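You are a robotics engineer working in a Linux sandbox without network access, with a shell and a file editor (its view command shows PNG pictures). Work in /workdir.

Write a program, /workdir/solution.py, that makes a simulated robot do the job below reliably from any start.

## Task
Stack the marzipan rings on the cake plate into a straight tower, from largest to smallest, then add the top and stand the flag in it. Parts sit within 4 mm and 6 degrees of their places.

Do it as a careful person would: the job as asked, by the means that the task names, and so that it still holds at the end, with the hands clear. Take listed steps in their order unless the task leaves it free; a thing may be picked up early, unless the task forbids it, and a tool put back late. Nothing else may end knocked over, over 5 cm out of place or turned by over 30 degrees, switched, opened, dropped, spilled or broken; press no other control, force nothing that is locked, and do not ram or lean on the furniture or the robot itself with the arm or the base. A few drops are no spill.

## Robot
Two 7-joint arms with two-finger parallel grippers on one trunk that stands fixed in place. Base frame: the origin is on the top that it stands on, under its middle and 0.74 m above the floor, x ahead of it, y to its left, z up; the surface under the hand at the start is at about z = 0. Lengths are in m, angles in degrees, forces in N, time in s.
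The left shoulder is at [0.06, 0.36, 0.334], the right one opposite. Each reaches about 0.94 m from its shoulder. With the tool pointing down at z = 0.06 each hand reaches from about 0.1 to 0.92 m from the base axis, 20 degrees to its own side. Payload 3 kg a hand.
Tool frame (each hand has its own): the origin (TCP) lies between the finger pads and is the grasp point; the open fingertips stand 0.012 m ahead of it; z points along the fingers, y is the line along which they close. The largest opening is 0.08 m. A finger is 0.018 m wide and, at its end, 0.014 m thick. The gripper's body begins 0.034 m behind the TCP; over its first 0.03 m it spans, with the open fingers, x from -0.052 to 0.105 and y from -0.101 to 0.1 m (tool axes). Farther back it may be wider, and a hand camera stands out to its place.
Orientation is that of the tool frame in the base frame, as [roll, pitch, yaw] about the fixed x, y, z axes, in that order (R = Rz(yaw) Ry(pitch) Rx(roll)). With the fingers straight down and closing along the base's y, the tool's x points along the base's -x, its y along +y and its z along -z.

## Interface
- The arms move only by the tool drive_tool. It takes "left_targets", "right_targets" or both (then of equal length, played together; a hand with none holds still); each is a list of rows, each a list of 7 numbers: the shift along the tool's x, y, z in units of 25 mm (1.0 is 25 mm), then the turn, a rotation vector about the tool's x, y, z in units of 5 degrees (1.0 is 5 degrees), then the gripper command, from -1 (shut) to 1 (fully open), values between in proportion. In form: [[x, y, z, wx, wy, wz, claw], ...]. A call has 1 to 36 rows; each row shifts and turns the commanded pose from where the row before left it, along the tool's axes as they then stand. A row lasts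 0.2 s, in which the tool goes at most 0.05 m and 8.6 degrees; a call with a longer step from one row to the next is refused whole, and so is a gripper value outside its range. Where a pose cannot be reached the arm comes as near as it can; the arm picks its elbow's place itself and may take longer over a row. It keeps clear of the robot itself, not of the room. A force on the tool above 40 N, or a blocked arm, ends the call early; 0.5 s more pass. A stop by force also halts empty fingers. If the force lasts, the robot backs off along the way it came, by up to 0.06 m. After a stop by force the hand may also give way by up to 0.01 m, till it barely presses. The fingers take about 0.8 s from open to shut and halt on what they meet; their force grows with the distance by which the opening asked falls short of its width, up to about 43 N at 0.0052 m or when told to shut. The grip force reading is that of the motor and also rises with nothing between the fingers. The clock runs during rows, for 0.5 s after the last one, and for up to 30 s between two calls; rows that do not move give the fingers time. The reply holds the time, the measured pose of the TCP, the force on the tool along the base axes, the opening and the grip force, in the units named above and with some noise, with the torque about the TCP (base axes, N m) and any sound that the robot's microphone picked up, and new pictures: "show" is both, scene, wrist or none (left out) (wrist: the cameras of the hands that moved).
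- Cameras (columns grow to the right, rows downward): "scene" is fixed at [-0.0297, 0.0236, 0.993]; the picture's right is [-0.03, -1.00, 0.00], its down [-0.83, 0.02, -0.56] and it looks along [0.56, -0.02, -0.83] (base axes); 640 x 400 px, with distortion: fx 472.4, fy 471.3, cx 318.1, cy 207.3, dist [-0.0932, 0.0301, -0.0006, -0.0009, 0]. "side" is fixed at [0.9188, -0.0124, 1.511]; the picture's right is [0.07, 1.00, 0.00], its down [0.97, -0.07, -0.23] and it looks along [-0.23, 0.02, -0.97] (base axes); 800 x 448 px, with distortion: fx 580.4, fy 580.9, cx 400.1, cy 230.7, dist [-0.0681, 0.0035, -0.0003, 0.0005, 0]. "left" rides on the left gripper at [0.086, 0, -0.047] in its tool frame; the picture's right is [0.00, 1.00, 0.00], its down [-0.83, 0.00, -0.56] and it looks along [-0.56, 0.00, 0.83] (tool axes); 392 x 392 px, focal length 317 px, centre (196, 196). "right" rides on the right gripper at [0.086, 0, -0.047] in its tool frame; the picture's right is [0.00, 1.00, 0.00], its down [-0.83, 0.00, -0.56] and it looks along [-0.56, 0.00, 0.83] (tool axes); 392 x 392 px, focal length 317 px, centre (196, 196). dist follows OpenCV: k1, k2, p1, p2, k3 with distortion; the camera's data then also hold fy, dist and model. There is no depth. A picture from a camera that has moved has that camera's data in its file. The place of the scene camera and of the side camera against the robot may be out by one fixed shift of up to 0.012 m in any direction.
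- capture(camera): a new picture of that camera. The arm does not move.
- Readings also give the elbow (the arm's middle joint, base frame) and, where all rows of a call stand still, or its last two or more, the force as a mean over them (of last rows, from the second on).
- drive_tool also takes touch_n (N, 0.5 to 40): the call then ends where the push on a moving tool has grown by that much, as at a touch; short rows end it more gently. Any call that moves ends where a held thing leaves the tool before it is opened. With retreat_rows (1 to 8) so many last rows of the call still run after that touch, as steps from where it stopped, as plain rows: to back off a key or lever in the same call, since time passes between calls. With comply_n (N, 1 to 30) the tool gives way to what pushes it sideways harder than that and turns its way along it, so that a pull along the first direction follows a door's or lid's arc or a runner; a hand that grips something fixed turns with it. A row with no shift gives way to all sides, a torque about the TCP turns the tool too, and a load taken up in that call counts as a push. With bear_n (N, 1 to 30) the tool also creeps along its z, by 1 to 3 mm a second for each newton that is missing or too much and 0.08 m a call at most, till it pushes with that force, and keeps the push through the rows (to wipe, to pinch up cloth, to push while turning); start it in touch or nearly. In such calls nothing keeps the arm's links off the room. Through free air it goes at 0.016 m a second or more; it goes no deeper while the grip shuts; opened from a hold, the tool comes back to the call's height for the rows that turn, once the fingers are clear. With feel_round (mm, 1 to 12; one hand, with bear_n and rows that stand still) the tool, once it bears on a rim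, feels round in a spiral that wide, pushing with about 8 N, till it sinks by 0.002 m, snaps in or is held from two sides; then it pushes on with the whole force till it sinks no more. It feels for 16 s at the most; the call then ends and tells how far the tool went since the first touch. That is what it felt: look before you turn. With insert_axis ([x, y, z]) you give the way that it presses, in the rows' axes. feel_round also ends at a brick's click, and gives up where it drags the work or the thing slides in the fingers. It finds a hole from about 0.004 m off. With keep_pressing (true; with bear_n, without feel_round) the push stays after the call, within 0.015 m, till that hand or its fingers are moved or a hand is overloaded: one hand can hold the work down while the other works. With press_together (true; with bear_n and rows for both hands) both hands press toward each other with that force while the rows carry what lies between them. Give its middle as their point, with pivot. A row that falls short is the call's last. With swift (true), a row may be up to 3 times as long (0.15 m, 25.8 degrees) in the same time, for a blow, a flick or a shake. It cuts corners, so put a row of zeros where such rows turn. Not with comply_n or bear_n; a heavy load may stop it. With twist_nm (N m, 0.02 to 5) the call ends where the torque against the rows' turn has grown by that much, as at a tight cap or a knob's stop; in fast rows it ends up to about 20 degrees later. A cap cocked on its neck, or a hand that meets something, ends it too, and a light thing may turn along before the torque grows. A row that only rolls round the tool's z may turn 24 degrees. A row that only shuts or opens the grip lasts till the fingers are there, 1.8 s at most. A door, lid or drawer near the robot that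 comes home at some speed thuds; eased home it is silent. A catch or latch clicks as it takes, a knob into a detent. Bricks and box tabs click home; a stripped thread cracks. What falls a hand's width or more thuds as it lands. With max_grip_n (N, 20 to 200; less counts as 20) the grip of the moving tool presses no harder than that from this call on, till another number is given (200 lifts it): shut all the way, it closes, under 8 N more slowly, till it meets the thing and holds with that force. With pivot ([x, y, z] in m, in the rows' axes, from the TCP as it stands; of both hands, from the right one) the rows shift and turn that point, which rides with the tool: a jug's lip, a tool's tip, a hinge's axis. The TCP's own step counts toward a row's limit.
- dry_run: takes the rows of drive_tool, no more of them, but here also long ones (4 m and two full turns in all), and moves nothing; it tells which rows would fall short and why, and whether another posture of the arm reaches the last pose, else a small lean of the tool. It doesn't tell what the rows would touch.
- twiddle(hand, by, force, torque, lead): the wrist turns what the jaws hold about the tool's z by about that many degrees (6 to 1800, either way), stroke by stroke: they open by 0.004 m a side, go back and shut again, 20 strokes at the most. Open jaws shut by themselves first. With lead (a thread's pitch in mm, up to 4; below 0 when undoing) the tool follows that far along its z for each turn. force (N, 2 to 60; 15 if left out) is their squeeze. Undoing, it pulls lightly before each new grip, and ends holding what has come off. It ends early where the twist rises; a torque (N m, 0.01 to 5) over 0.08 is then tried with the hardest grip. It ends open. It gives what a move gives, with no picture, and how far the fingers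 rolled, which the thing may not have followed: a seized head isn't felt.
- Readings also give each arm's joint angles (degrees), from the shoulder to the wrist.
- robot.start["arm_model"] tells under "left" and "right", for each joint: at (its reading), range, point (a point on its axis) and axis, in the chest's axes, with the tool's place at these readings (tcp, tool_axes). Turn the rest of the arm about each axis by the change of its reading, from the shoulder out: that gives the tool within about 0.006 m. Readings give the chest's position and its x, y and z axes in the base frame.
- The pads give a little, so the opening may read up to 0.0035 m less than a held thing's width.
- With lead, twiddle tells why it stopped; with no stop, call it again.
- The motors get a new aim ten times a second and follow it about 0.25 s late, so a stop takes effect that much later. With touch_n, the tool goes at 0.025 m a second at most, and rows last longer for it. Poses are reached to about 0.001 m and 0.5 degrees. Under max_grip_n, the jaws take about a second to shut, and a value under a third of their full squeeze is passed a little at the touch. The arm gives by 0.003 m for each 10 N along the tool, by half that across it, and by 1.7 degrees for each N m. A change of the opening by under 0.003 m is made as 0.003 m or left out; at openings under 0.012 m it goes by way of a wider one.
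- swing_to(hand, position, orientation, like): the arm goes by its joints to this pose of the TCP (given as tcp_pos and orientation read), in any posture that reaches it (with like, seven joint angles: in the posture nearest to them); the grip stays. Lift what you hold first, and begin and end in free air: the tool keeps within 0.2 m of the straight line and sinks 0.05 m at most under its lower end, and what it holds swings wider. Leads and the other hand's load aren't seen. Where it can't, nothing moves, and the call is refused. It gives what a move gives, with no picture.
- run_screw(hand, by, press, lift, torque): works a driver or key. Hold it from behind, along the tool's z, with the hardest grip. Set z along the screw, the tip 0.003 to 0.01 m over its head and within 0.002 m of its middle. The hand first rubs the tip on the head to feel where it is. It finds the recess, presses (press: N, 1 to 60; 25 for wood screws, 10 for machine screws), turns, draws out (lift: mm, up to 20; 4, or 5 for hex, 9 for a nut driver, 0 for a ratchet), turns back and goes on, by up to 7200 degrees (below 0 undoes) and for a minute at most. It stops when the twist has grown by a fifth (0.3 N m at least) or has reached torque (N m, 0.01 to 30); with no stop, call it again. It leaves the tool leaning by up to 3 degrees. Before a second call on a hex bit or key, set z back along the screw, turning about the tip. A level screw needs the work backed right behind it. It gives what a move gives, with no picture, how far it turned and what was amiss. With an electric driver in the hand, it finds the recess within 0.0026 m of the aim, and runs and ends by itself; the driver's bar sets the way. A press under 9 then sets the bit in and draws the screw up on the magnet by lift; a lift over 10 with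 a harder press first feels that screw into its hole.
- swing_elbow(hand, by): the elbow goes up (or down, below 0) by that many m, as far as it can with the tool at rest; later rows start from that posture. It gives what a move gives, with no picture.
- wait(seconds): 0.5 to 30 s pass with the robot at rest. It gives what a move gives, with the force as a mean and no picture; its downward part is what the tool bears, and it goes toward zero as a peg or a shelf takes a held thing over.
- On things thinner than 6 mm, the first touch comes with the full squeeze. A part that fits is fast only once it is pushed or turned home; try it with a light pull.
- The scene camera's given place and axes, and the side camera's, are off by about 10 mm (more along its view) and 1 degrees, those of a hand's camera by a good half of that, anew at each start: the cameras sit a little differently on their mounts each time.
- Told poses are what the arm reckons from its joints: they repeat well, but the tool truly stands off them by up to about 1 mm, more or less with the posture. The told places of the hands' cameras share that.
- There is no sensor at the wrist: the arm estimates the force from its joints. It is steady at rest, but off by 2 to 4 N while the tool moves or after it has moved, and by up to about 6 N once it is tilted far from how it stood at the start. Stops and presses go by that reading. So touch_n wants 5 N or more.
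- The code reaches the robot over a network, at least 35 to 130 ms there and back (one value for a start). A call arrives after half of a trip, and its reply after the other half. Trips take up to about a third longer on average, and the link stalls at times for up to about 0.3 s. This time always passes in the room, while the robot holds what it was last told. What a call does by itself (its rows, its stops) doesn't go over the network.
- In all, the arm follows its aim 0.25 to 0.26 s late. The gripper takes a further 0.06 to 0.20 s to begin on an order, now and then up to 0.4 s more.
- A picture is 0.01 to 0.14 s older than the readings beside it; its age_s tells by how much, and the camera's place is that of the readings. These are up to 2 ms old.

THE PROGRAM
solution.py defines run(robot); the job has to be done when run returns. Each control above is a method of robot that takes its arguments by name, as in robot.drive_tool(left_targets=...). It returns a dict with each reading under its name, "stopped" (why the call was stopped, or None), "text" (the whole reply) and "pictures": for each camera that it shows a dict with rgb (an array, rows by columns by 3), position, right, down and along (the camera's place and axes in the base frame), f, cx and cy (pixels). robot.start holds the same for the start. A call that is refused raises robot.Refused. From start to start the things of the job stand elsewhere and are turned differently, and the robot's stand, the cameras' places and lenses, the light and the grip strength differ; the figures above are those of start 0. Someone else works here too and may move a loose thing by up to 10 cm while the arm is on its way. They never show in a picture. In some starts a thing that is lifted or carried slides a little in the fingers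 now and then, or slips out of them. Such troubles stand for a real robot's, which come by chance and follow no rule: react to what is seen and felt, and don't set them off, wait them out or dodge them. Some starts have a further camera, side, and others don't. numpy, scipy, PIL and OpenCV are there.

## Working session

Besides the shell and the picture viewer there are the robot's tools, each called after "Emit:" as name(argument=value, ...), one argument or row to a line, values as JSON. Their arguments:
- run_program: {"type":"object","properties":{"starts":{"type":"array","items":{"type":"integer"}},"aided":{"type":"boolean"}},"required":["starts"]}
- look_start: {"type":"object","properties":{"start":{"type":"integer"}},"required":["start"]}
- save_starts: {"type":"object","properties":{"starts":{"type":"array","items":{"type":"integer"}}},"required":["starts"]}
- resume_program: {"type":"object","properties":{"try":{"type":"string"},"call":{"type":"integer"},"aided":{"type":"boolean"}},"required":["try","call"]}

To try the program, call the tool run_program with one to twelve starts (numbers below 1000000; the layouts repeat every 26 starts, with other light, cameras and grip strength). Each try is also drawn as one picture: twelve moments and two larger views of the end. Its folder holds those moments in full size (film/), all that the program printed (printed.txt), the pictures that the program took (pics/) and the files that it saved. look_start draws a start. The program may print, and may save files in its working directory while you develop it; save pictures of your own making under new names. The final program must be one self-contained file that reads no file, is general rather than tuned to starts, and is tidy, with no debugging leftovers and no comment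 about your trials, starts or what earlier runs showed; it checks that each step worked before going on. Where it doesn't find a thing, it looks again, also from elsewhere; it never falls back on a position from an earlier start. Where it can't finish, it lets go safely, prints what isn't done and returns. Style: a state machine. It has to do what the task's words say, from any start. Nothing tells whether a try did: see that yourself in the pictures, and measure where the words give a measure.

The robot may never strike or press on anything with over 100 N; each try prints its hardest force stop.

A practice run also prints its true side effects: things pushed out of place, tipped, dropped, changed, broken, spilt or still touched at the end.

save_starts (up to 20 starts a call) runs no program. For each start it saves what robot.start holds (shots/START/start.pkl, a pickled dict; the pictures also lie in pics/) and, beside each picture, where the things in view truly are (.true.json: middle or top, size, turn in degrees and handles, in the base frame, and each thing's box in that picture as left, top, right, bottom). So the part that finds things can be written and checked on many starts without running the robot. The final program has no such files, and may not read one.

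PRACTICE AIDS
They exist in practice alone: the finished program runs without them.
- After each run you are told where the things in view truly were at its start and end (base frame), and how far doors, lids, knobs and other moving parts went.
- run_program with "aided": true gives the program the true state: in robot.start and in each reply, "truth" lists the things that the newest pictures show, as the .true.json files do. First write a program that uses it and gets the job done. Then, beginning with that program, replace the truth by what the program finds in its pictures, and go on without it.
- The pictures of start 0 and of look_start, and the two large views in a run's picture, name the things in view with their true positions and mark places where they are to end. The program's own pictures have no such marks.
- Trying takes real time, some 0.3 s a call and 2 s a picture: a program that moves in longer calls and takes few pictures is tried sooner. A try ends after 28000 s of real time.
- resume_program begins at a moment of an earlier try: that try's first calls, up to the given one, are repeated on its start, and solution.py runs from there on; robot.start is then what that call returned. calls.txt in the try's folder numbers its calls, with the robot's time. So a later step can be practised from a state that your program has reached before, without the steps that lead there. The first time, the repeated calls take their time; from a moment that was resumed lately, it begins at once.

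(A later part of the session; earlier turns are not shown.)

```bash
cd /workdir/dev; ls -la; wc -l p*.py; cat p1_shapes.py
```

```text
total 140
drwxr-xr-x 2 agent agent  4096 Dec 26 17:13 .
drwxr-xr-x 8 agent agent  4096 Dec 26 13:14 ..
-rwxr-xr-x 1 agent agent   203 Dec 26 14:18 build.sh
-rw-r--r-- 1 agent agent  5289 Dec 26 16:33 common.py
-rw-r--r-- 1 agent agent  6350 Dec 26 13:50 explore_005.py
-rw-r--r-- 1 agent agent  2572 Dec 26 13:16 explore_lib.py
-rw-r--r-- 1 agent agent 11352 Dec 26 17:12 p1_shapes.py
-rw-r--r-- 1 agent agent 19092 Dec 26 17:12 p2_vision.py
-rw-r--r-- 1 agent agent 10927 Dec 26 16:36 p3_motion.py
-rw-r--r-- 1 agent agent  5228 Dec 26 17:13 p4_grips.py
-rw-r--r-- 1 agent agent 20107 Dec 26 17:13 p5_job.py
-rw-r--r-- 1 agent agent  2345 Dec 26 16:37 plantest.py
-rw-r--r-- 1 agent agent  6369 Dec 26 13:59 profilefit.py
-rw-r--r-- 1 agent agent  1656 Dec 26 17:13 resume.py
-rw-r--r-- 1 agent agent  4635 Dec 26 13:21 shapefit.py
-rw-r--r-- 1 agent agent   793 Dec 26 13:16 sheet.py
-rw-r--r-- 1 agent agent   181 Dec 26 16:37 sub.py
-rw-r--r-- 1 agent agent  2810 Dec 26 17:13 tail_dev.py
  274 p1_shapes.py
  398 p2_vision.py
  240 p3_motion.py
  120 p4_grips.py
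  432 p5_job.py
   34 plantest.py
  110 profilefit.py
 1608 total
"""Stack the marzipan rings on the cake plate, add the top and stand the flag in it.

Every part is round about an axis, so each is found by fitting its outline to the
pictures of the hand cameras.  The same fit calibrates those cameras, tells how a part
lies in the fingers and checks it once it is set down.  Lengths are in metres and
angles in degrees; a part's place is the middle of its underside.
"""
from collections import Counter, namedtuple
from itertools import product

import cv2
import numpy as np
from scipy.ndimage import map_coordinates
from scipy.optimize import least_squares
from scipy.spatial.transform import Rotation

MM = 0.001
UP = np.array([0.0, 0.0, 1.0])


# ------------------------------------------------------------------ geometry

def unit(v):
    return v / np.maximum(np.linalg.norm(v, axis=-1, keepdims=True), 1e-12)


def turn(axis, degrees):
    return Rotation.from_euler(axis, degrees, degrees=True).as_matrix()


def rotation(vector):
    return Rotation.from_rotvec(vector).as_matrix()


def lean_vector(axis):
    """Rotation vector of the shortest turn from straight up to the axis."""
    hinge = np.array([-axis[1], axis[0], 0.0])
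    return unit(hinge) * np.arctan2(np.linalg.norm(hinge), axis[2])


def angle_between(a, b):
    return float(np.degrees(np.arccos(np.clip(a @ b, -1, 1))))


def spokes(count):
    """Unit vectors spread evenly round the z axis."""
    angles = np.arange(count) * 2 * np.pi / count
    return np.stack([np.cos(angles), np.sin(angles), np.zeros(count)], axis=1)


def box_distance(points, low, high):
    """Distance of points from a box, below zero inside it."""
    beyond = np.maximum(np.subtract(low, points), np.subtract(points, high))
    return np.linalg.norm(np.maximum(beyond, 0), axis=-1) + np.minimum(beyond.max(axis=-1), 0)


def box_corners(low, high):
    return np.array(list(product(*zip(low, high))))


def apart(a, b):
    """Level distance between two places."""
    return float(np.linalg.norm((a - b)[:2]))


class Pose(namedtuple("Pose", "pos axes")):
    """A place with three axes (the columns of a rotation matrix)."""

    def shifted(self, offset):
        return Pose(self.pos + offset, self.axes)

    def backed(self, distance):
        return self.shifted(-distance * self.axes[:, 2])

    def local(self, points):
        return (points - self.pos) @ self.axes

    def world(self, points):
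        return self.pos + np.asarray(points) @ self.axes.T


TOOL = Pose(np.zeros(3), np.eye(3))


# -------------------------------------------------------------------- shapes

# An outline is where the line of sight grazes a profile of (radius, height) corners,
# from outside (side 1) or inside (side -1).  The channel falls across it in the
# direction of `fall`.  With `facing`, it only counts where a surface with that normal
# faces the camera.  A `stark` one also shows against marzipan behind it.
Outline = namedtuple("Outline", "profile side channel fall facing stark",
                     defaults=(1, None, False))
# A probe tells a shape roughly from above: the channel is high on one circle at this
# height and low on the others.
Probe = namedtuple("Probe", "channel height high lows")


def profile(*corners):
    return np.array(corners, dtype=float) * MM


class Shape:
    def __init__(self, name, outer, outlines, probe, inner=None):
        self.name, self.outlines, self.probe = name, outlines, probe
        self.radius, self.height = outer.max(axis=0)
        self.levels = np.linspace(0, self.height, int(self.height / (4 * MM)) + 2)
        self.outer = np.interp(self.levels, outer[:, 1], outer[:, 0])
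        self.inner = (np.zeros_like(self.levels) if inner is None
                      else np.interp(self.levels, inner[:, 1], inner[:, 0]))
        self.surface = np.concatenate([
            spokes(int(radius / MM) + 4) * radius + UP * z
            for radii in (self.outer, self.inner) for radius, z in zip(radii, self.levels)
            if radius > 0])


WALL = 18 * MM
RING_OUTSIDE = profile((6.3, 0), (8.9, 1.1), (8.8, 11.6), (6.5, 15.7), (2, 17))
RING_INSIDE = profile((-5, 0), (-7.6, 1.1), (-8.4, 5.8), (-8.1, 11.6), (-5.9, 15.7), (-2, 17))


def ring_shape(diameter):
    middle = (diameter - WALL) / 2
    outer, inner = RING_OUTSIDE + [middle, 0], RING_INSIDE + [middle, 0]
    return Shape(f"{diameter / MM:.0f} mm ring", outer,
                 [Outline(outer, 1, "crust"), Outline(inner, -1, "crust", -1, (-1, 0)),
                  Outline(inner, -1, "crust", -1, (1, 0), True)],
                 Probe("crust", 8 * MM, middle, (middle + 17 * MM, max(middle - 15 * MM, 0))),
                 inner)


RINGS = [ring_shape(diameter * MM) for diameter in range(145, 50, -10)]

TOP_BODY = profile((19.4, 0), (20.9, 2), (20.8, 16), (16.9, 22), (11, 25.3), (4.5, 27.5))
TOP = Shape("top", TOP_BODY,
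            [Outline(TOP_BODY[:3], 1, "warmth", 1, (0.8, 0.6)),
             Outline(TOP_BODY[3:4], 1, "warmth", -1, (0.8, 0.6), True),
             Outline(TOP_BODY[3:5], 1, "colour", 1, (-0.75, -0.66), True),
             Outline(TOP_BODY[5:], 1, "warmth", 1, (-1, 0), True)],
            Probe("warmth", 13 * MM, 14 * MM, (30 * MM,)))

PLATE_FLOOR = 11 * MM
PLATE = Shape("plate", profile((88, 0), (92, 14), (92, 18)),
              [Outline(profile((85.4, 17.5)), 1, "white")],
              Probe("red", 16 * MM, 80 * MM, (92 * MM,)),
              profile((1, 0), (1, 10), (79, 12), (86, 18)))

HOLDER_BODY = profile((13.8, 0), (13.8, 15))
HOLDER = Shape("flag holder", HOLDER_BODY, [Outline(HOLDER_BODY, 1, "red")],
               Probe("green", 12 * MM, 8 * MM, (22 * MM,)))

POLE_RADIUS = 2.25 * MM
KNOB_MIDDLE = 101 * MM
FLAG = Shape("flag", profile((2.25, 0), (2.25, 95), (6.15, 96), (6.15, 106)),
             [Outline(profile((6.15, 96)), 1, "brass", 1, (1, 0)),
              Outline(profile((0.4, 0), (2.25, 3)), 1, "straw", 1, (1, 0))], None)
CLOTH = np.array([(out, z) for out in range(6, 47, 4) for z in range(57, 90, 4)]) * MM


class Body:
    """A shape at a place.

    `side` points to the flag's cloth, or to where a ring has been gripped: that leaves
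    its opposite side a little out of round.
    """

    def __init__(self, shape, pos, axis=UP, side=(0, 0, 0)):
        self.shape, self.side = shape, np.array(side, dtype=float)
        self.pos, self.axis = np.array(pos, dtype=float), unit(np.array(axis, dtype=float))

    def copy(self):
        return Body(self.shape, self.pos, self.axis, self.side)

    def upright(self, pos):
        return Body(self.shape, pos, UP, self.side)

    @property
    def frame(self):
        return Pose(self.pos, rotation(lean_vector(self.axis)))

    @property
    def middle(self):
        return self.pos + self.axis * self.shape.height / 2

    @property
    def tilt(self):
        return angle_between(self.axis, UP)

    def carried(self, start, end):
        """The body after the motion that takes one pose to another."""
        spin = end.axes @ start.axes.T
        return Body(self.shape, end.world(start.local(self.pos)), spin @ self.axis,
                    spin @ self.side)

    def swung(self, vector, height):
        """The body turned by a rotation vector about the point at this height on its axis."""
        pivot = self.pos + height * self.axis
        return self.carried(Pose(pivot, np.eye(3)), Pose(pivot, rotation(vector)))

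    @property
    def lowest(self):
        return self.pos[2] - self.shape.radius * np.sin(np.radians(self.tilt))

    def cloth_points(self, direction):
        out = unit(direction - (direction @ self.axis) * self.axis)
        return self.pos + CLOTH[:, :1] * out + CLOTH[:, 1:] * self.axis

    def points(self):
        points = self.frame.world(self.shape.surface)
        if self.shape is FLAG:
            return np.concatenate([points, self.cloth_points(self.side)])
        return points

    def covers(self, eye, points, margin):
        """Which lines of sight through the points meet the body, before or behind them."""
        frame, shape = self.frame, self.shape
        eye, rays = frame.local(eye), (points - eye) @ frame.axes
        rise = np.where(np.abs(rays[:, 2:]) > 1e-9, rays[:, 2:], 1e-9)
        reach = (shape.levels - eye[2]) / rise
        radii = np.hypot(eye[0] + reach * rays[:, :1], eye[1] + reach * rays[:, 1:2])
        hits = (((radii < shape.outer + margin) & (reach > 0)).any(axis=1)
                & (radii > shape.inner - margin).any(axis=1))
        if shape is FLAG:
            cloth = frame.local(self.cloth_points(self.side)) - eye
            misses = np.linalg.norm(np.cross(unit(rays)[:, None], cloth), axis=-1)
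            hits |= misses.min(axis=1) < margin + 3 * MM
        return hits

    def struck(self, eye, rays):
        """Where rays from above first meet the body, and which of them do."""
        frame, shape = self.frame, self.shape
        start, steps = frame.local(eye), rays @ frame.axes
        levels = np.arange(shape.height, 0, -0.2 * MM)
        reach = (levels - start[2]) / np.minimum(steps[:, 2:], -1e-3)
        radii = np.hypot(start[0] + reach * steps[:, :1], start[1] + reach * steps[:, 1:2])
        inside = ((radii < np.interp(levels, shape.levels, shape.outer))
                  & (radii > np.interp(levels, shape.levels, shape.inner)))
        first = reach[np.arange(len(rays)), inside.argmax(axis=1)]
        return eye + first[:, None] * rays, inside.any(axis=1)

    def outlines(self, eye):
        """Yield each outline seen from the eye with its points and their normals."""
        frame = self.frame
        local_eye = frame.local(eye)
        for outline in self.shape.outlines:
            corners = outline.profile
            out = spokes(int(np.clip(corners[:, 0].max() / MM * 2.5, 28, 140)))
            sight = np.arctan2(corners[:, 0] - (out @ local_eye)[:, None],
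                               local_eye[2] - corners[:, 1])
            grazed = np.argmax(outline.side * sight, axis=1)
            sight = sight[np.arange(len(out)), grazed, None]
            points = out * corners[grazed, :1] + UP * corners[grazed, 1:]
            normals = outline.fall * (out * np.cos(sight) + UP * np.sin(sight))
            keep = (out @ (self.side @ frame.axes) > -0.3) | (self.shape is FLAG)
            if outline.facing:
                surface = out * outline.facing[0] + UP * outline.facing[1]
                keep &= (unit(local_eye - points) * surface).sum(axis=1) > 0
            if outline.side < 0:
                keep &= ~self.covers(eye, frame.world(points + 0.8 * MM * normals), 0)
            yield outline, frame.world(points[keep]), normals[keep] @ frame.axes.T
        if self.shape is FLAG:
            across = unit(np.cross(self.axis, self.pos - eye))
            for normal in (across, -across):
                heights = np.arange(7, 88 if normal @ self.side < 0.1 else 50, 4) * MM
                yield (Outline(None, 1, "straw"),
                       self.pos + heights[:, None] * self.axis + POLE_RADIUS * normal,
                       np.tile(normal, (len(heights), 1)))


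def finger_boxes(gap):
    """Tip and root of the finger on the tool's +y side, as boxes in the tool frame."""
    return (([-9 * MM, gap / 2, -0.06], [9 * MM, gap / 2 + 14 * MM, 12 * MM]),
            ([-11 * MM, gap / 2 + 4 * MM, -0.06], [11 * MM, gap / 2 + 28 * MM, -12 * MM]))
```

```bash
cd /workdir/dev; cat p2_vision.py
```

```text
# -------------------------------------------------------------------- vision

CHANNELS = {
    "red": lambda r, g, b: r,
    "green": lambda r, g, b: g,
    "warmth": lambda r, g, b: r - b,
    "white": lambda r, g, b: 3 * r - 2 * b,
    "icing": lambda r, g, b: b / (r + 30),
    "straw": lambda r, g, b: r + g - b,
    "brass": lambda r, g, b: -200 * b / (g + 10),
    "cloth": lambda r, g, b: r - 2 * g + b / 2,
}


class Picture:
    """A hand camera's picture.  Its pose follows the calibration of that camera."""

    def __init__(self, camera, shot, tcp, gap):
        self.camera, self.gap = camera, gap
        self.tool = Pose(np.array(tcp), Camera.axes_of(shot) @ camera.told.axes.T)
        self.focal, self.centre = shot["f"], np.array([shot["cx"], shot["cy"]]) - 0.5
        self.rgb = np.asarray(shot["rgb"], dtype=np.float32)
        self.size = np.array(self.rgb.shape[1::-1])
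        self.crusts = {}

    @property
    def pose(self):
        mount = self.camera.mount
        return Pose(self.tool.world(mount.pos), self.tool.axes @ mount.axes)

    def project(self, points):
        """Pixels and depths of points."""
        local = self.pose.local(points)
        depth = np.maximum(local[..., 2], 0.01)
        return self.centre + self.focal * local[..., :2] / depth[..., None], depth

    def channel(self, name, depth):
        """Warmth is red less blue; crust is warmth with the icing lines filled in."""
        if name == "colour":
            return self.rgb
        if name != "crust":
            return np.ascontiguousarray(CHANNELS[name](*np.moveaxis(self.rgb, -1, 0)))
        warmth = self.channel("warmth", depth)
        width = (int(2.5 * MM * self.focal / depth) | 1) + 2
        if width not in self.crusts:
            disc = cv2.getStructuringElement(cv2.MORPH_ELLIPSE, (width, width))
            self.crusts[width] = cv2.morphologyEx(warmth, cv2.MORPH_CLOSE, disc)
        return self.crusts[width]

    def shows(self, points, border=3):
        """Which points lie inside the picture and clear of the fingers."""
        pixels, depth = self.project(points)
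        seen = ((pixels > border) & (pixels < self.size - 1 - border)).all(axis=-1) & (depth > 0.02)
        eye = self.camera.mount.pos
        rays = self.tool.local(points) - eye
        rays[np.abs(rays) < 1e-9] = 1e-9
        margin = self.camera.doubt + 1.5 * MM
        for mirror in ([1, 1, 1], [1, -1, 1]):
            for low, high in finger_boxes(self.gap):
                near = (np.subtract(low, margin) - eye * mirror) / (rays * mirror)
                far = (np.add(high, margin) - eye * mirror) / (rays * mirror)
                seen &= np.minimum(near, far).max(axis=-1) > np.maximum(near, far).min(axis=-1)
        return seen

    def read(self, image, pixels):
        pixels = pixels.astype(np.float32)
        return cv2.remap(image, pixels[..., 0], pixels[..., 1], cv2.INTER_LINEAR,
                         borderMode=cv2.BORDER_REPLICATE)

    def from_above(self, channel, z, cell):
        """The channel on the level plane at z: (values with NaN where unseen, places)."""
        eye = self.pose.pos
        ahead = self.pose.axes[:, 2]
        depth = (eye[2] - z) / max(-ahead[2], 0.5)
        steps = np.arange(-0.85 * depth, 0.85 * depth, cell)
        places = np.stack(np.meshgrid(steps, steps, [0.0], indexing="ij"), axis=-1)[:, :, 0]
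        places += eye + depth * ahead
        places[..., 2] = z
        image = cv2.GaussianBlur(self.channel(channel, depth), (0, 0),
                                 0.4 * cell * self.focal / depth)
        values = self.read(image, self.project(places)[0])
        values[~self.shows(places, 0)] = np.nan
        return values, places


class Camera:
    """Where a hand camera sits on its tool: as told, and as calibrated."""

    def __init__(self, tool, shot):
        self.told = Pose(tool.local(np.array(shot["position"])), tool.axes.T @ self.axes_of(shot))
        self.mount = self.told
        self.doubt = 6 * MM

    @staticmethod
    def axes_of(shot):
        axes = np.stack([shot["right"], shot["down"], shot["along"]], axis=1)
        return Rotation.from_matrix(axes).as_matrix()


Edges = namedtuple("Edges", "points normals pixels found seen")
EDGE_STEP = 20
EDGE_BLOOM = 0.4


def find_edges(picture, body, others, reach):
    """Search the picture across the body's outlines, up to `reach` to either side."""
    eye, axes = picture.pose
    results = [(np.zeros((0, 3)), np.zeros((0, 2)), np.zeros((0, 2)), np.zeros(0, dtype=bool))]
    total = 0
    for outline, points, normals in body.outlines(eye):
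        total += len(points)
        keep = picture.shows(points)
        for other in others:
            if not outline.stark or other.middle[2] > body.middle[2] - 8 * MM:
                keep &= ~other.covers(eye, points + MM * normals, 1.2 * MM)
        if not keep.any():
            continue
        points, normals = points[keep], unit((normals[keep] @ axes)[:, :2])
        pixels, depth = picture.project(points)
        depth = np.median(depth)
        span = max(2.5, reach * picture.focal / depth)
        offsets = np.arange(-round(2 * span) - 3, round(2 * span) + 4) / 2
        lines = pixels[:, None] + offsets[:, None] * normals[:, None]
        along = (normals[:, ::-1] * [1, -1])[:, None]
        image = picture.channel(outline.channel, depth)
        values = sum(picture.read(image, lines + k * along) for k in (-0.8, 0, 0.8)) / 3
        steps = values[:, :-6] - values[:, 6:]
        sharp = steps + values[:, 2:-4] - values[:, 4:-2]
        if outline.channel == "colour":
            steps, sharp = (np.linalg.norm(v, axis=-1) for v in (steps, sharp))
        offsets = offsets[3:-3]
        peaks = (sharp[:, 1:-1] >= sharp[:, :-2]) & (sharp[:, 1:-1] > sharp[:, 2:])
        liking = peaks * sharp[:, 1:-1] * np.exp(-0.6 * (offsets[1:-1] / span) ** 2)
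        rows, best = np.arange(len(points)), liking.argmax(axis=1) + 1
        before, at, after = (sharp[rows, best + k] for k in (-1, 0, 1))
        shift = offsets[best] + 0.25 * (before - after) / np.minimum(before - 2 * at + after, -1e-6)
        found = (liking.max(axis=1) > 0) & (steps[rows, best] > EDGE_STEP)
        results.append((body.frame.local(points), normals,
                        pixels + np.where(found, shift - EDGE_BLOOM, 0)[:, None] * normals, found))
    points, normals, pixels, found = map(np.concatenate, zip(*results))
    return Edges(points, normals, pixels, found, len(points) / total)


def edge_misses(picture, body, edges):
    """Miss of each edge point, in units of its usual scatter, and that unit in pixels."""
    pixels, depth = picture.project(body.frame.world(edges.points))
    scatter = np.hypot(0.5, 0.3 * MM * picture.focal / depth)
    return ((pixels - edges.pixels) * edges.normals).sum(axis=1) / scatter, scatter


class Match(namedtuple("Match", "body share seen")):
    """`seen` is how much of the outline was in view, `share` how much of that was there."""

    def good(self, seen=0.35):
        return self.seen >= seen and self.share >= 0.65


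def compare(pictures, body, others):
    hits, seen = [], 0
    for picture in pictures:
        edges = find_edges(picture, body, others, 1.5 * MM)
        hits.extend(edges.found & (np.abs(edge_misses(picture, body, edges)[0]) < 2.2))
        seen += edges.seen
    return Match(body, sum(hits) / max(len(hits), 1), seen)


# What is known of a body beforehand: the spreads along three axes of its point at the
# height `pivot`, and of its tilt about these axes.
Belief = namedtuple("Belief", "shift tilt pivot axes", defaults=(0, np.eye(3)))
LEVEL = Belief((0.03, 0.03, 0.5 * MM), (0.3, 0.3, 0.3))
LOOSE = Belief((0.03, 0.03, 6 * MM), (12, 12, 12))
STANDING = Belief((MM, MM, 1.5 * MM), (4, 4, 4))
WIDEST = np.array([16, 12, 8, 5, 3, 1.5, 1.5]) * MM
WIDE = np.array([8, 5, 3, 1.5, 1.5]) * MM
NARROW = np.array([4, 2, 1.5]) * MM
SHARED_ERROR = 3


def fit(sightings, beliefs, others=(), reaches=WIDE, camera=None):
    """Move bodies, and a camera's mount if given, till outlines and edges agree.

    `sightings` are (picture, body) pairs; `beliefs` maps each body to its Belief.
    """
    slots = {body: slice(6 * i, 6 * i + 6) for i, body in enumerate(beliefs)}
    believed = {body: body.copy() for body in beliefs}
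    size = 6 * len(beliefs) + 6
    mount_slot = slice(size - 6, size)
    mount_spread = np.repeat([10 * MM, np.radians(0.8)], 3)
    for reach in reaches:
        measured = [(picture, body, find_edges(picture, body,
                                               [o for o in others if o is not body], reach))
                    for picture, body in sightings]
        for _ in range(3):
            normal, pull = np.zeros((size, size)), np.zeros(size)
            for picture, body, edges in measured:
                misses, scatter = edge_misses(picture, body, edges)
                points = body.frame.world(edges.points)
                local = picture.pose.local(points)
                across = (edges.normals * local[:, :2]).sum(axis=1) / local[:, 2]
                slope = np.column_stack([edges.normals, -across])
                slope *= (picture.focal / local[:, 2] / scatter)[:, None]
                in_base = slope @ picture.pose.axes.T
                rows = np.zeros((len(points), size))
                rows[:, slots[body]] = np.hstack([in_base, np.cross(points - body.pos, in_base)])
                if picture.camera is camera:
                    rows[:, mount_slot] = -np.hstack([slope, np.cross(local, slope)])
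                weights = edges.found / (1 + (misses * MM / reach) ** 2) / SHARED_ERROR ** 2
                normal += rows.T @ (rows * weights[:, None])
                pull -= rows.T @ (misses * weights)
            for body, belief in beliefs.items():
                axes = np.kron(np.eye(2), belief.axes)
                spread = np.concatenate([belief.shift, np.radians(belief.tilt)])
                lever = np.eye(6)
                lever[:3, 3:] = np.cross(belief.pivot * body.axis, np.eye(3))
                stiffness = lever.T @ axes @ np.diag(spread ** -2.0) @ axes.T @ lever
                drift = np.concatenate([body.pos - believed[body].pos,
                                        np.cross(believed[body].axis, body.axis)])
                normal[slots[body], slots[body]] += stiffness
                pull[slots[body]] -= stiffness @ drift
            normal[mount_slot, mount_slot] += np.diag(mount_spread ** -2.0)
            if camera:
                told, mount = camera.told, camera.mount
                twist = Rotation.from_matrix(told.axes.T @ mount.axes).as_rotvec()
                pull[mount_slot] -= np.concatenate([told.local(mount.pos), twist]) / mount_spread ** 2
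            step = np.linalg.solve(normal, pull)
            for body, slot in slots.items():
                body.pos = body.pos + step[slot][:3]
                body.axis = rotation(step[slot][3:]) @ body.axis
            if camera:
                shift, twist = step[mount_slot].reshape(2, 3)
                camera.mount = Pose(mount.world(shift), mount.axes @ rotation(twist))


def match(pictures, guess, belief, others, reaches=WIDE):
    body = guess.copy()
    fit([(picture, body) for picture in pictures], {body: belief}, others, reaches)
    return compare(pictures, body, others)


def best_match(pictures, guesses, belief, others, reaches=WIDE):
    """Fit from one guess after another, till one of them leaves no doubt."""
    found = []
    for guess in guesses:
        found.append(match(pictures, guess, belief, others, reaches))
        if found[-1].share > 0.88:
            break
    return max(found, key=lambda one: one.share * min(one.seen, 0.25))


def match_loose(pictures, guess, others):
    """Fit a part that may lean.  The smaller it is, the farther it leans over an edge."""
    shape = guess.shape
    if shape is FLAG:
        guesses = [guess.upright(guess.pos).swung(0.07 * hinge, 0) for hinge in spokes(6)]
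        return best_match(pictures, [guess, *guesses], STANDING, others)
    found = match(pictures, guess, LOOSE, others)
    if found.share > 0.8 or shape.radius > 0.035:
        return found
    lower = guess.upright(guess.middle - UP * (shape.height / 2 + 4 * MM))
    guesses = [lower.swung(hinge * 9 * MM / shape.radius, shape.height / 2) for hinge in spokes(6)]
    return best_match(pictures, [found.body, *guesses], LOOSE, others, WIDEST[1:])


def match_held(picture, load, others):
    """Fit the top or the flag, which may have slid or swung in the fingers since the grip."""
    body, pivot = load.carried(TOOL, picture.tool), np.linalg.norm(load.pos)
    guesses = [body.swung(np.radians(swing) * picture.tool.axes[:, 1], pivot)
               for swing in sorted(range(-24, 25, 4), key=abs)]
    belief = Belief((0.7 * MM, 0.7 * MM, 3 * MM), (0.7, 3, 1), pivot, picture.tool.axes)
    return best_match([picture], guesses, belief, others, WIDE[1:])


class Imprint:
    """A ring's icing as seen when it is gripped, to follow it in the fingers.

    A slide is six numbers: a shift and a rotation vector in the tool frame.
    """

    SPREAD = np.array([5 * MM, 2 * MM, 5 * MM, 0.1, 0.2, 0.07])
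    SLIDES = np.array(list(product(np.arange(-9, 10, 1.5) * MM, [0], np.arange(-3, 13, 1.5) * MM,
                                   np.arange(-3, 4) * 0.07, np.arange(-4, 5) * 0.09, [0])))

    def __init__(self, picture, load):
        self.body, self.slide = load, np.zeros(6)
        body = load.carried(TOOL, picture.tool)
        grid = np.stack(np.meshgrid(*(np.arange(0, n, 3) for n in picture.size)), axis=-1)
        pixels = grid.reshape(-1, 2)
        rays = np.column_stack([(pixels - picture.centre) / picture.focal, np.ones(len(pixels))])
        points, hit = body.struck(picture.pose.pos, rays @ picture.pose.axes.T)
        hit = (hit & picture.shows(points)).reshape(grid.shape[:2]).astype(np.uint8)
        inner = cv2.erode(hit, np.ones((5, 5))).ravel() > 0
        self.points = picture.tool.local(points[inner])
        self.looks = [self.sample(picture, image, self.slide, self.points)
                      for image in self.images(picture)]

    @staticmethod
    def images(picture):
        image = picture.channel("icing", 1)
        return [cv2.GaussianBlur(image, (0, 0), blur) for blur in (3, 1)]

    @staticmethod
    def sample(picture, image, slides, points):
        """The image at the points after each slide, with mean 0 and spread 1."""
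        moved = points @ np.swapaxes(rotation(slides[..., 3:]), -1, -2) + slides[..., None, :3]
        pixels = picture.project(picture.tool.world(moved))[0]
        values = map_coordinates(image, [pixels[..., 1], pixels[..., 0]], order=1, mode="nearest")
        values -= values.mean(axis=-1, keepdims=True)
        return values / (values.std(axis=-1, keepdims=True) + 1e-6)

    def follow(self, picture):
        """The part as it now lies in the tool frame, or None if it is not recognised."""
        images = self.images(picture)
        seen = np.flatnonzero(picture.shows(picture.tool.world(self.points), 0))

        def refine(slide):
            for image, look in zip(images, self.looks):
                def misses(scaled):
                    values = self.sample(picture, image, scaled * self.SPREAD, self.points[seen])
                    return np.concatenate([np.tanh(values - look[seen]) / 2, scaled])

                slide = least_squares(misses, slide / self.SPREAD, diff_step=1e-3,
                                      xtol=1e-3).x * self.SPREAD
            values = self.sample(picture, images[1], slide, self.points[seen])
            return np.mean(values * self.looks[1][seen]), slide

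        likeness, slide = refine(self.slide)
        if likeness < 0.85:
            few = seen[::len(seen) // 300 + 1]
            rough = self.sample(picture, images[0], self.SLIDES, self.points[few]) @ self.looks[0][few]
            likeness, slide = max([(likeness, slide), *map(refine, self.SLIDES[np.argsort(-rough)[:6]])],
                                  key=lambda result: result[0])
        self.likeness = likeness
        if likeness < 0.6:
            return None
        self.slide = slide
        return self.body.carried(TOOL, Pose(slide[:3], rotation(slide[3:])))


def likely_places(picture, shape, z, count):
    """Places on the level z where the picture looks most like the shape."""
    probe, cell = shape.probe, 2.5 * MM
    values, places = picture.from_above(probe.channel, z + probe.height, cell)
    rim = int(max(probe.lows) / cell) + 2
    padded = np.pad(values, rim, constant_values=np.nan)

    def shifted(offset):
        row, column = rim + np.round(offset[:2] / cell).astype(int)
        return padded[row:row + values.shape[0], column:column + values.shape[1]]

    score = np.zeros_like(values)
    for out in spokes(24):
        low = np.max([shifted(out * radius) for radius in probe.lows], axis=0)
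        score += np.nan_to_num(np.clip(shifted(out * probe.high) - low, -20, 70)) / 24
    score = cv2.GaussianBlur(score, (0, 0), 1)
    peaks = np.argwhere((score == cv2.dilate(score, np.ones((9, 9)))) & (score > 14))
    peaks = sorted(map(tuple, peaks), key=lambda peak: -score[peak])
    return [places[peak] - UP * probe.height for peak in peaks[:count]]


def cloth_share(pictures, flag, direction):
    """Share of a cloth flying in this direction that shows red in the pictures."""
    points = flag.cloth_points(direction)
    red = []
    for picture in pictures:
        pixels = picture.project(points)[0][None]
        values = picture.read(picture.channel("cloth", 1), pixels)[0]
        red.extend(values[picture.shows(points)] > 40)
    return sum(red) / max(len(red), len(points))


def fly_cloth(pictures, flag):
    """Turn the flag's cloth to where the pictures show it; return how much of it they show."""
    directions = spokes(36) @ flag.frame.axes.T
    shares = np.array([cloth_share(pictures, flag, direction) for direction in directions])
    best = np.argmax(shares + (np.roll(shares, 1) + np.roll(shares, -1)) / 2)
    flag.side = directions[best]
    return shares[best]


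BOARD_HEIGHT = 11.2 * MM
# The board's corners, measured from the flag holder, which is a part of it.
BOARD = (np.array([-0.295, -0.481]), np.array([0.045, 0.379]))


def board_contrast(picture, board):
    """How clearly the picture shows the edges of a dark board at this pose."""
    corners = np.column_stack([box_corners(*BOARD)[[0, 1, 3, 2]], np.zeros(4)])
    sides = np.roll(corners, -1, axis=0) - corners
    rim = corners + np.linspace(0.05, 0.95, 25)[:, None, None] * sides
    outward = 9 * MM * unit(np.cross(UP, sides))
    inside, outside = (board.world(rim + k * outward).reshape(-1, 3) for k in (-1, 1))
    inner, outer = (picture.read(picture.rgb, picture.project(points)[0][None])[0]
                    for points in (inside, outside))
    steps = np.minimum(np.linalg.norm(outer - inner, axis=1), 60)
    steps = steps[picture.shows(inside) & picture.shows(outside)]
    return steps.sum() / max(len(steps), 30)
```

```bash
cd /workdir/dev; cat p3_motion.py p4_grips.py
```

```text
# -------------------------------------------------------------------- motion

DOWN = np.diag([-1.0, 1.0, -1.0])
OPEN = 0.08
# The hand behind its fingers, as boxes in the tool frame: palm, camera bracket and flange.
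HAND = (([-0.033, -0.102, -0.2], [0.033, 0.102, -0.034]),
        ([-0.054, -0.026, -0.11], [0.107, 0.026, -0.034]),
        ([-0.047, -0.047, -0.2], [0.047, 0.047, -0.09]))
HAND_CORNERS = np.concatenate([box_corners(*box) for box in HAND])
ARM_RADIUS = 0.058
MAX_ROWS = 36


class Setback(Exception):
    """A step did not work; the job takes stock and tries again."""


def attitude(yaw, pitch=0.0):
    """Tool axes, fingers down.  A pitch above zero raises the camera's side."""
    return turn("z", yaw) @ DOWN @ turn("y", pitch)


class Room:
    """What a hand has to keep clear of: parts, the ground and the leaflet.

    The leaflet leans back from behind the board, so all that strip is kept clear.
    """

    def __init__(self, bodies, board):
        self.points = np.concatenate([np.zeros((0, 3))] + [body.points() for body in bodies])
        self.board = board

    def ground_gap(self, points):
        over_board = True
        if self.board:
            over_board = box_distance(self.board.local(points)[:, :2], *BOARD) < 6 * MM
        return (points[:, 2] - over_board * BOARD_HEIGHT).min()

    def leaflet_gap(self, points):
        if not self.board:
            return np.inf
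        x, y, z = self.board.local(points).T
        face = 0.9 * (x - BOARD[0][0] + 0.02 + 0.45 * z)
        beside = np.abs(y - np.mean(BOARD, axis=0)[1]) - 0.32
        beyond = np.stack([face, beside, z - 0.255], axis=1)
        return box_distance(beyond, [-2] * 3, [0] * 3).min()

    def clearance(self, hand, pose, opening, load=None):
        """The least gap between these and the arm, the hand or the load in its fingers."""
        local = pose.local(self.points)
        local = local[np.abs(local[:, :2]).max(axis=1) < 0.2]
        mirrored = np.column_stack([local[:, 0], np.abs(local[:, 1]), local[:, 2]])
        gaps = [box_distance(mirrored, *box).min(initial=1) for box in finger_boxes(opening)]
        corners = pose.world(HAND_CORNERS)
        gaps += [box_distance(local, *box).min(initial=1) - 3 * MM for box in HAND]
        gaps += [self.ground_gap(corners) - 3 * MM, self.leaflet_gap(corners)]
        arm = hand.forearm(pose)
        tall = self.points[self.points[:, 2] > 0.08]
        gaps += [np.linalg.norm(tall[:, None] - arm, axis=-1).min(initial=1) - ARM_RADIUS,
                 self.leaflet_gap(arm) - ARM_RADIUS]
        if load:
            points = load.points()
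            box = points.min(axis=0), points.max(axis=0)
            gaps += [box_distance(local, *box).min(initial=1),
                     self.leaflet_gap(pose.world(box_corners(*box)))]
        return min(gaps)

    def route(self, hand, goal, opening, load):
        """The lowest way to the goal that keeps well clear: straight, or up, across and down."""
        ends = [(pose, self.clearance(hand, pose, opening, load)) for pose in (hand.pose, goal)]

        def slack(pose):
            wanted = min(gap - 2 * MM + 0.3 * (apart(pose.pos, end.pos)
                                               + 0.1 * np.linalg.norm(pose.axes - end.axes))
                         for end, gap in ends)
            return self.clearance(hand, pose, opening, load) - min(wanted, 0.02)

        ways = [[goal]]
        for height in np.arange(min(hand.pose.pos[2], goal.pos[2]) + 0.03, 0.46, 0.03):
            ways.append([hand.within_reach(end.shifted(UP * (height - end.pos[2])))
                         for end, _ in ends if end.pos[2] < height] + [goal])
        for way in ways:
            if all(slack(pose) >= 0 for leg in zip([hand.pose] + way, way)
                   for pose in hand.between(*leg, np.linspace(0, 1, hand.steps(*leg, 0.02) + 1))):
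                return way
        raise Setback("there is no clear way")


class Hand:
    REACH = 0.695
    MAX_TWIST = 125

    def __init__(self, robot, name):
        self.robot, self.name = robot, name
        self.side = 1 if name == "left" else -1
        self.shoulder = np.add(robot.start["chest position"],
                               robot.start["arm_model"][name]["point"][1])
        self.rest = Pose(self.shoulder + [0.6, 0.1 * self.side, 0.0], attitude(0))
        self.note(robot.start)
        self.opening = OPEN
        self.camera = Camera(self.pose, robot.start["pictures"][name])

    def note(self, reply):
        axes = Rotation.from_euler("xyz", reply[f"{self.name}_orientation"], degrees=True)
        self.pose = Pose(np.array(reply[f"{self.name}_tcp_pos"]), axes.as_matrix())
        self.gap = reply[f"{self.name}_finger_gap"]
        self.squeeze = reply[f"{self.name}_grasp_force"]
        self.joints = reply[f"{self.name}_joint angles"]
        self.elbow = np.array(reply[f"{self.name}_elbow"])

    @property
    def holding(self):
        return self.squeeze > 1 and self.gap > 3 * MM

    @property
    def contorted(self):
        return abs(self.joints[2]) > 50

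    def forearm(self, pose):
        """Middles of balls that fill the arm's end.  The forearm bulges to the inner side."""
        wrist, axis = self.wrist(pose), pose.axes[:, 2]
        back = unit(self.shoulder - wrist)
        to_elbow = unit(back + min(1.3 * (0.8 - self.stretch(pose)), 0.6) * UP)
        inward = self.side * unit(np.cross(back, axis))
        return np.array([pose.pos - 0.207 * axis] + [
            wrist + along * to_elbow + aside * inward
            for along, aside in ((0, 0), (0, 0.07), (0.07, 0), (0.07, 0.06), (0.14, 0.03))])

    def wrist(self, pose):
        axis = pose.axes[:, 2]
        flange = pose.pos - 0.207 * axis
        back = self.shoulder - flange
        return flange + 0.088 * unit(back - (back @ axis) * axis)

    def stretch(self, pose):
        return np.linalg.norm(self.wrist(pose) - self.shoulder)

    @property
    def elbow_swing(self):
        """How far the elbow has swung aside from its highest place."""
        line = unit(self.wrist(self.pose) - self.shoulder)
        return angle_between(unit(np.cross(line, UP)), unit(np.cross(line, self.elbow - self.shoulder)))

    def easy_yaw(self, place):
        """The yaw at which the last joint is in the middle of its range."""
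        x, y, _ = place - self.shoulder
        return np.degrees(np.arctan2(y, x)) - 45 * self.side

    def twist(self, pose):
        level = rotation(-lean_vector(-pose.axes[:, 2])) @ pose.axes @ DOWN
        yaw = np.degrees(np.arctan2(level[1, 0], level[0, 0]))
        return (yaw - self.easy_yaw(pose.pos) + 180) % 360 - 180

    def yaw(self, pose):
        return self.easy_yaw(pose.pos) + self.twist(pose)

    def reaches(self, pose):
        return 0.235 < self.stretch(pose) < self.REACH and abs(self.twist(pose)) < self.MAX_TWIST

    def within_reach(self, pose):
        while self.stretch(pose) > self.REACH:
            pose = pose.shifted(5 * MM * unit((self.shoulder - pose.pos) * [1, 1, 0]))
        return pose

    def facing(self, target, distance, axes):
        """The pose with these axes from which the camera looks straight at the target."""
        mount = self.camera.told
        return Pose(target - axes @ (mount.pos + distance * mount.axes[:, 2]), axes)

    def steps(self, start, goal, pace):
        """Rows needed from pose to pose."""
        lean = angle_between(start.axes[:, 2], goal.axes[:, 2])
        swing = lean + abs(self.yaw(goal) - self.yaw(start))
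        return int(max(np.linalg.norm(goal.pos - start.pos) / pace, swing / 7.5)) + 1

    def between(self, start, goal, shares):
        """Poses part of the way along, turning the way round that the last joint allows."""
        first, last = (np.concatenate([pose.pos, lean_vector(-pose.axes[:, 2]), [self.yaw(pose)]])
                       for pose in (start, goal))
        for share in shares:
            mix = first + share * (last - first)
            yield Pose(mix[:3], rotation(mix[3:6]) @ attitude(mix[6]))

    def move(self, way, pace=0.045, touch=None, look=False):
        """Go through the poses; return the picture from the end if asked to look.

        With `touch` the move is slow and ends early at that force.
        """
        if self.elbow_swing > 20:
            self.note(self.robot.swing_elbow(hand=self.name, by=0.3))
        poses = [self.pose]
        for goal in way:
            if touch:
                lengths = [1] * self.steps(poses[-1], goal, 4.5 * MM)
            else:
                lengths = [0.4] + [1] * (self.steps(poses[-1], goal, pace) - 1) + [0.5, 0.15]
            poses += self.between(poses[-1], goal, np.cumsum(lengths) / sum(lengths))
        rows = [[*a.local(b.pos) / 0.025,
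                 *Rotation.from_matrix(a.axes.T @ b.axes).as_rotvec(degrees=True) / 5]
                for a, b in zip(poses, poses[1:] + poses[-1:])]
        was_holding = self.holding
        reply = self.drive(rows, look, **({"touch_n": touch} if touch else {}))
        if was_holding and not self.holding:
            raise Setback("it slipped out of the fingers")
        if not touch and np.linalg.norm(self.pose.pos - way[-1].pos) > 8 * MM:
            raise Setback(f"the {self.name} hand fell short: {reply['stopped']}")
        return self.picture(reply["pictures"]) if look else None

    def picture(self, shots=None):
        shots = shots or self.robot.capture(camera=self.name)["pictures"]
        return Picture(self.camera, shots[self.name], self.pose.pos, self.gap)

    def set_fingers(self, opening):
        self.opening = opening
        self.drive([[0] * 6] * 3, False, max_grip_n=20)

    def pinch(self, hold):
        """Close on a part.  The jaws only hold steady while well short of the opening asked."""
        self.set_fingers(hold.width - hold.squeeze)
        if self.opening > 0.01 and (self.squeeze < 4 or self.gap - self.opening < 1.2 * MM):
            self.set_fingers(self.opening - 3.2 * MM)
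        if not self.holding or not -8 * MM < self.gap - hold.width < 4 * MM:
            raise Setback("the fingers did not close on it")

    def drive(self, rows, look, **options):
        rows = [[float(value) for value in (*row, 2 * self.opening / OPEN - 1)] for row in rows]
        while True:
            chunk, rows = rows[:MAX_ROWS], rows[MAX_ROWS:]
            reply = self.robot.drive_tool(**{f"{self.name}_targets": chunk}, **options,
                                          show="wrist" if look and not rows else "none")
            self.note(reply)
            if reply["stopped"] or not rows:
                return reply

    def straighten(self):
        """Bring the elbow back up, with the hand at its place of rest."""
        self.note(self.robot.swing_to(hand=self.name, position=self.rest.pos.tolist(),
                                      orientation=[180, 0, 180], like=[0, 20, 0, 110, 0, 50, 0]))


# --------------------------------------------------------------------- grips

# Marzipan is soft, so the fingers are asked to close only `squeeze` past its width.
# `radius` is where the fingers hold a ring's wall, or 0 to hold the part across.
# `tips` is the height of the fingertips above the part's underside.
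Hold = namedtuple("Hold", "radius width squeeze opening tips")
Grip = namedtuple("Grip", "hand pose opening")
APPROACH = 0.045
# The fingers that hold the first ring stand over the plate's rim, so they hold it
# higher up and let it go just above the plate's floor.
RIM_LIFT = 4 * MM


def hold_for(shape):
    width = 2 * shape.radius
    if shape is FLAG:
        return Hold(0, width, width, 0.032, 90 * MM)
    if width > 0.07:
        return Hold(shape.radius - WALL / 2 - 0.4 * MM, WALL, 3 * MM, 0.034,
                    5 * MM if shape is RINGS[0] else 3 * MM)
    return Hold(0, width, 5.5 * MM, width + 0.014, 3 * MM)


def fingertips(pose, opening):
    tips = box_corners(*finger_boxes(opening)[0])
    return pose.world(np.concatenate([tips, tips * [1, -1, 1]]))


def strain(hand, pose):
    """Cost of a pose for the arm: it likes a middling twist and some reach to spare."""
    stretch = hand.stretch(pose)
    return (hand.twist(pose) / 100) ** 2 + max(stretch - 0.64, 0.29 - stretch, 0) / 0.05


def crowding(clearance):
    return np.inf if clearance < 0.5 * MM else max(0.016 - clearance, 0) ** 2 / 0.007 ** 2


def cheapest(options, further_cost):
    """The best of (cost, option) pairs; the further cost is worked out only where it matters."""
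    least, best = np.inf, None
    for cost, option in sorted(options, key=lambda pair: pair[0]):
        if cost >= least:
            break
        cost += further_cost(option)
        if cost < least:
            least, best = cost, option
    return best


def plan_grip(part, hands, room):
    """The best way to take the part, with the fingers square to it and clear of the rest."""
    hold, frame = hold_for(part.shape), part.frame
    options = []
    for yaw, pitch, side in product(range(0, 360, 10), (0, -8, 8, -15, 15, -21, 21, 28),
                                    (1, -1) if hold.radius else (0,)):
        axes = frame.axes @ attitude(yaw, pitch)
        ahead = 12 * MM * np.cos(np.radians(pitch)) + 9 * MM * np.sin(np.radians(abs(pitch)))
        pose = Pose(part.pos + (hold.tips + ahead) * part.axis + side * hold.radius * axes[:, 1],
                    axes)
        rise = max(1.5 * MM - room.ground_gap(fingertips(pose, hold.opening)), 0)
        if rise > 4.5 * MM:
            continue
        pose = pose.shifted(rise * part.axis)
        cost = ((pitch / 8) ** 2 if hold.radius else abs(pitch) / 10) + rise / (1.5 * MM)
        if part.shape is FLAG:
            toward_camera, toward_finger = part.side @ axes[:, 0], abs(part.side @ axes[:, 1])
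            cost += (toward_camera > 0) + 3 * (toward_camera > 0.95) + 9 * (toward_finger > 0.6)
        for hand in hands:
            if hand.reaches(pose) and hand.reaches(pose.backed(APPROACH)):
                across = max(-hand.side * part.pos[1], 0) / 0.05
                options.append((cost + across + strain(hand, pose), Grip(hand, pose, hold.opening)))
    grip = cheapest(options, lambda grip: crowding(room.clearance(*grip)))
    if not grip:
        raise Setback("there is no room to take it")
    return grip


def placing_pose(load, seat, yaw):
    """The tool pose that puts the load (a body in the tool frame) upright on the seat."""
    axes = turn("z", yaw) @ rotation(-lean_vector(DOWN @ load.axis)) @ DOWN
    return Pose(seat - axes @ load.pos, axes)


def plan_placing(hand, load, seat, room):
    """The best yaw for setting the load down."""
    options = []
    for yaw in range(0, 360, 15):
        pose = placing_pose(load, seat, yaw)
        if hand.reaches(pose) and hand.reaches(pose.shifted(0.07 * UP)):
            swing = abs(hand.yaw(pose) - hand.yaw(hand.pose))
            options.append((strain(hand, pose) + swing / 90, yaw))
    yaw = cheapest(options, lambda yaw: crowding(
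        room.clearance(hand, placing_pose(load, seat, yaw), hand.gap + 0.012) - 5 * MM))
    if yaw is None:
        raise Setback("there is no room to set it down")
    return yaw


def plan_view(hand, target, distance, yaw, pitch, room, screens):
    """A pose near the one asked for from which the target is seen free of the screens."""
    options = []
    for turned, tipped, farther in product(range(-180, 180, 20), (0, -12, 15, -30), (1, 1.3, 1.7)):
        pose = hand.facing(target, distance * farther, attitude(yaw + turned, pitch + tipped))
        if pitch + tipped > -20 and hand.reaches(pose):
            swing = abs(hand.yaw(pose) - yaw)
            cost = swing / 60 + abs(tipped) / 15 + 3 * (farther - 1) + strain(hand, pose)
            options.append((cost, pose))

    def hindrance(pose):
        eye = pose.world(hand.camera.told.pos)
        hidden = any(screen.covers(eye, target[None], 0.025)[0] for screen in screens)
        return 3 * hidden + crowding(room.clearance(hand, pose, OPEN) - 0.01)

    pose = cheapest(options, hindrance)
    if not pose:
        raise Setback("there is no room to look")
    return pose
```

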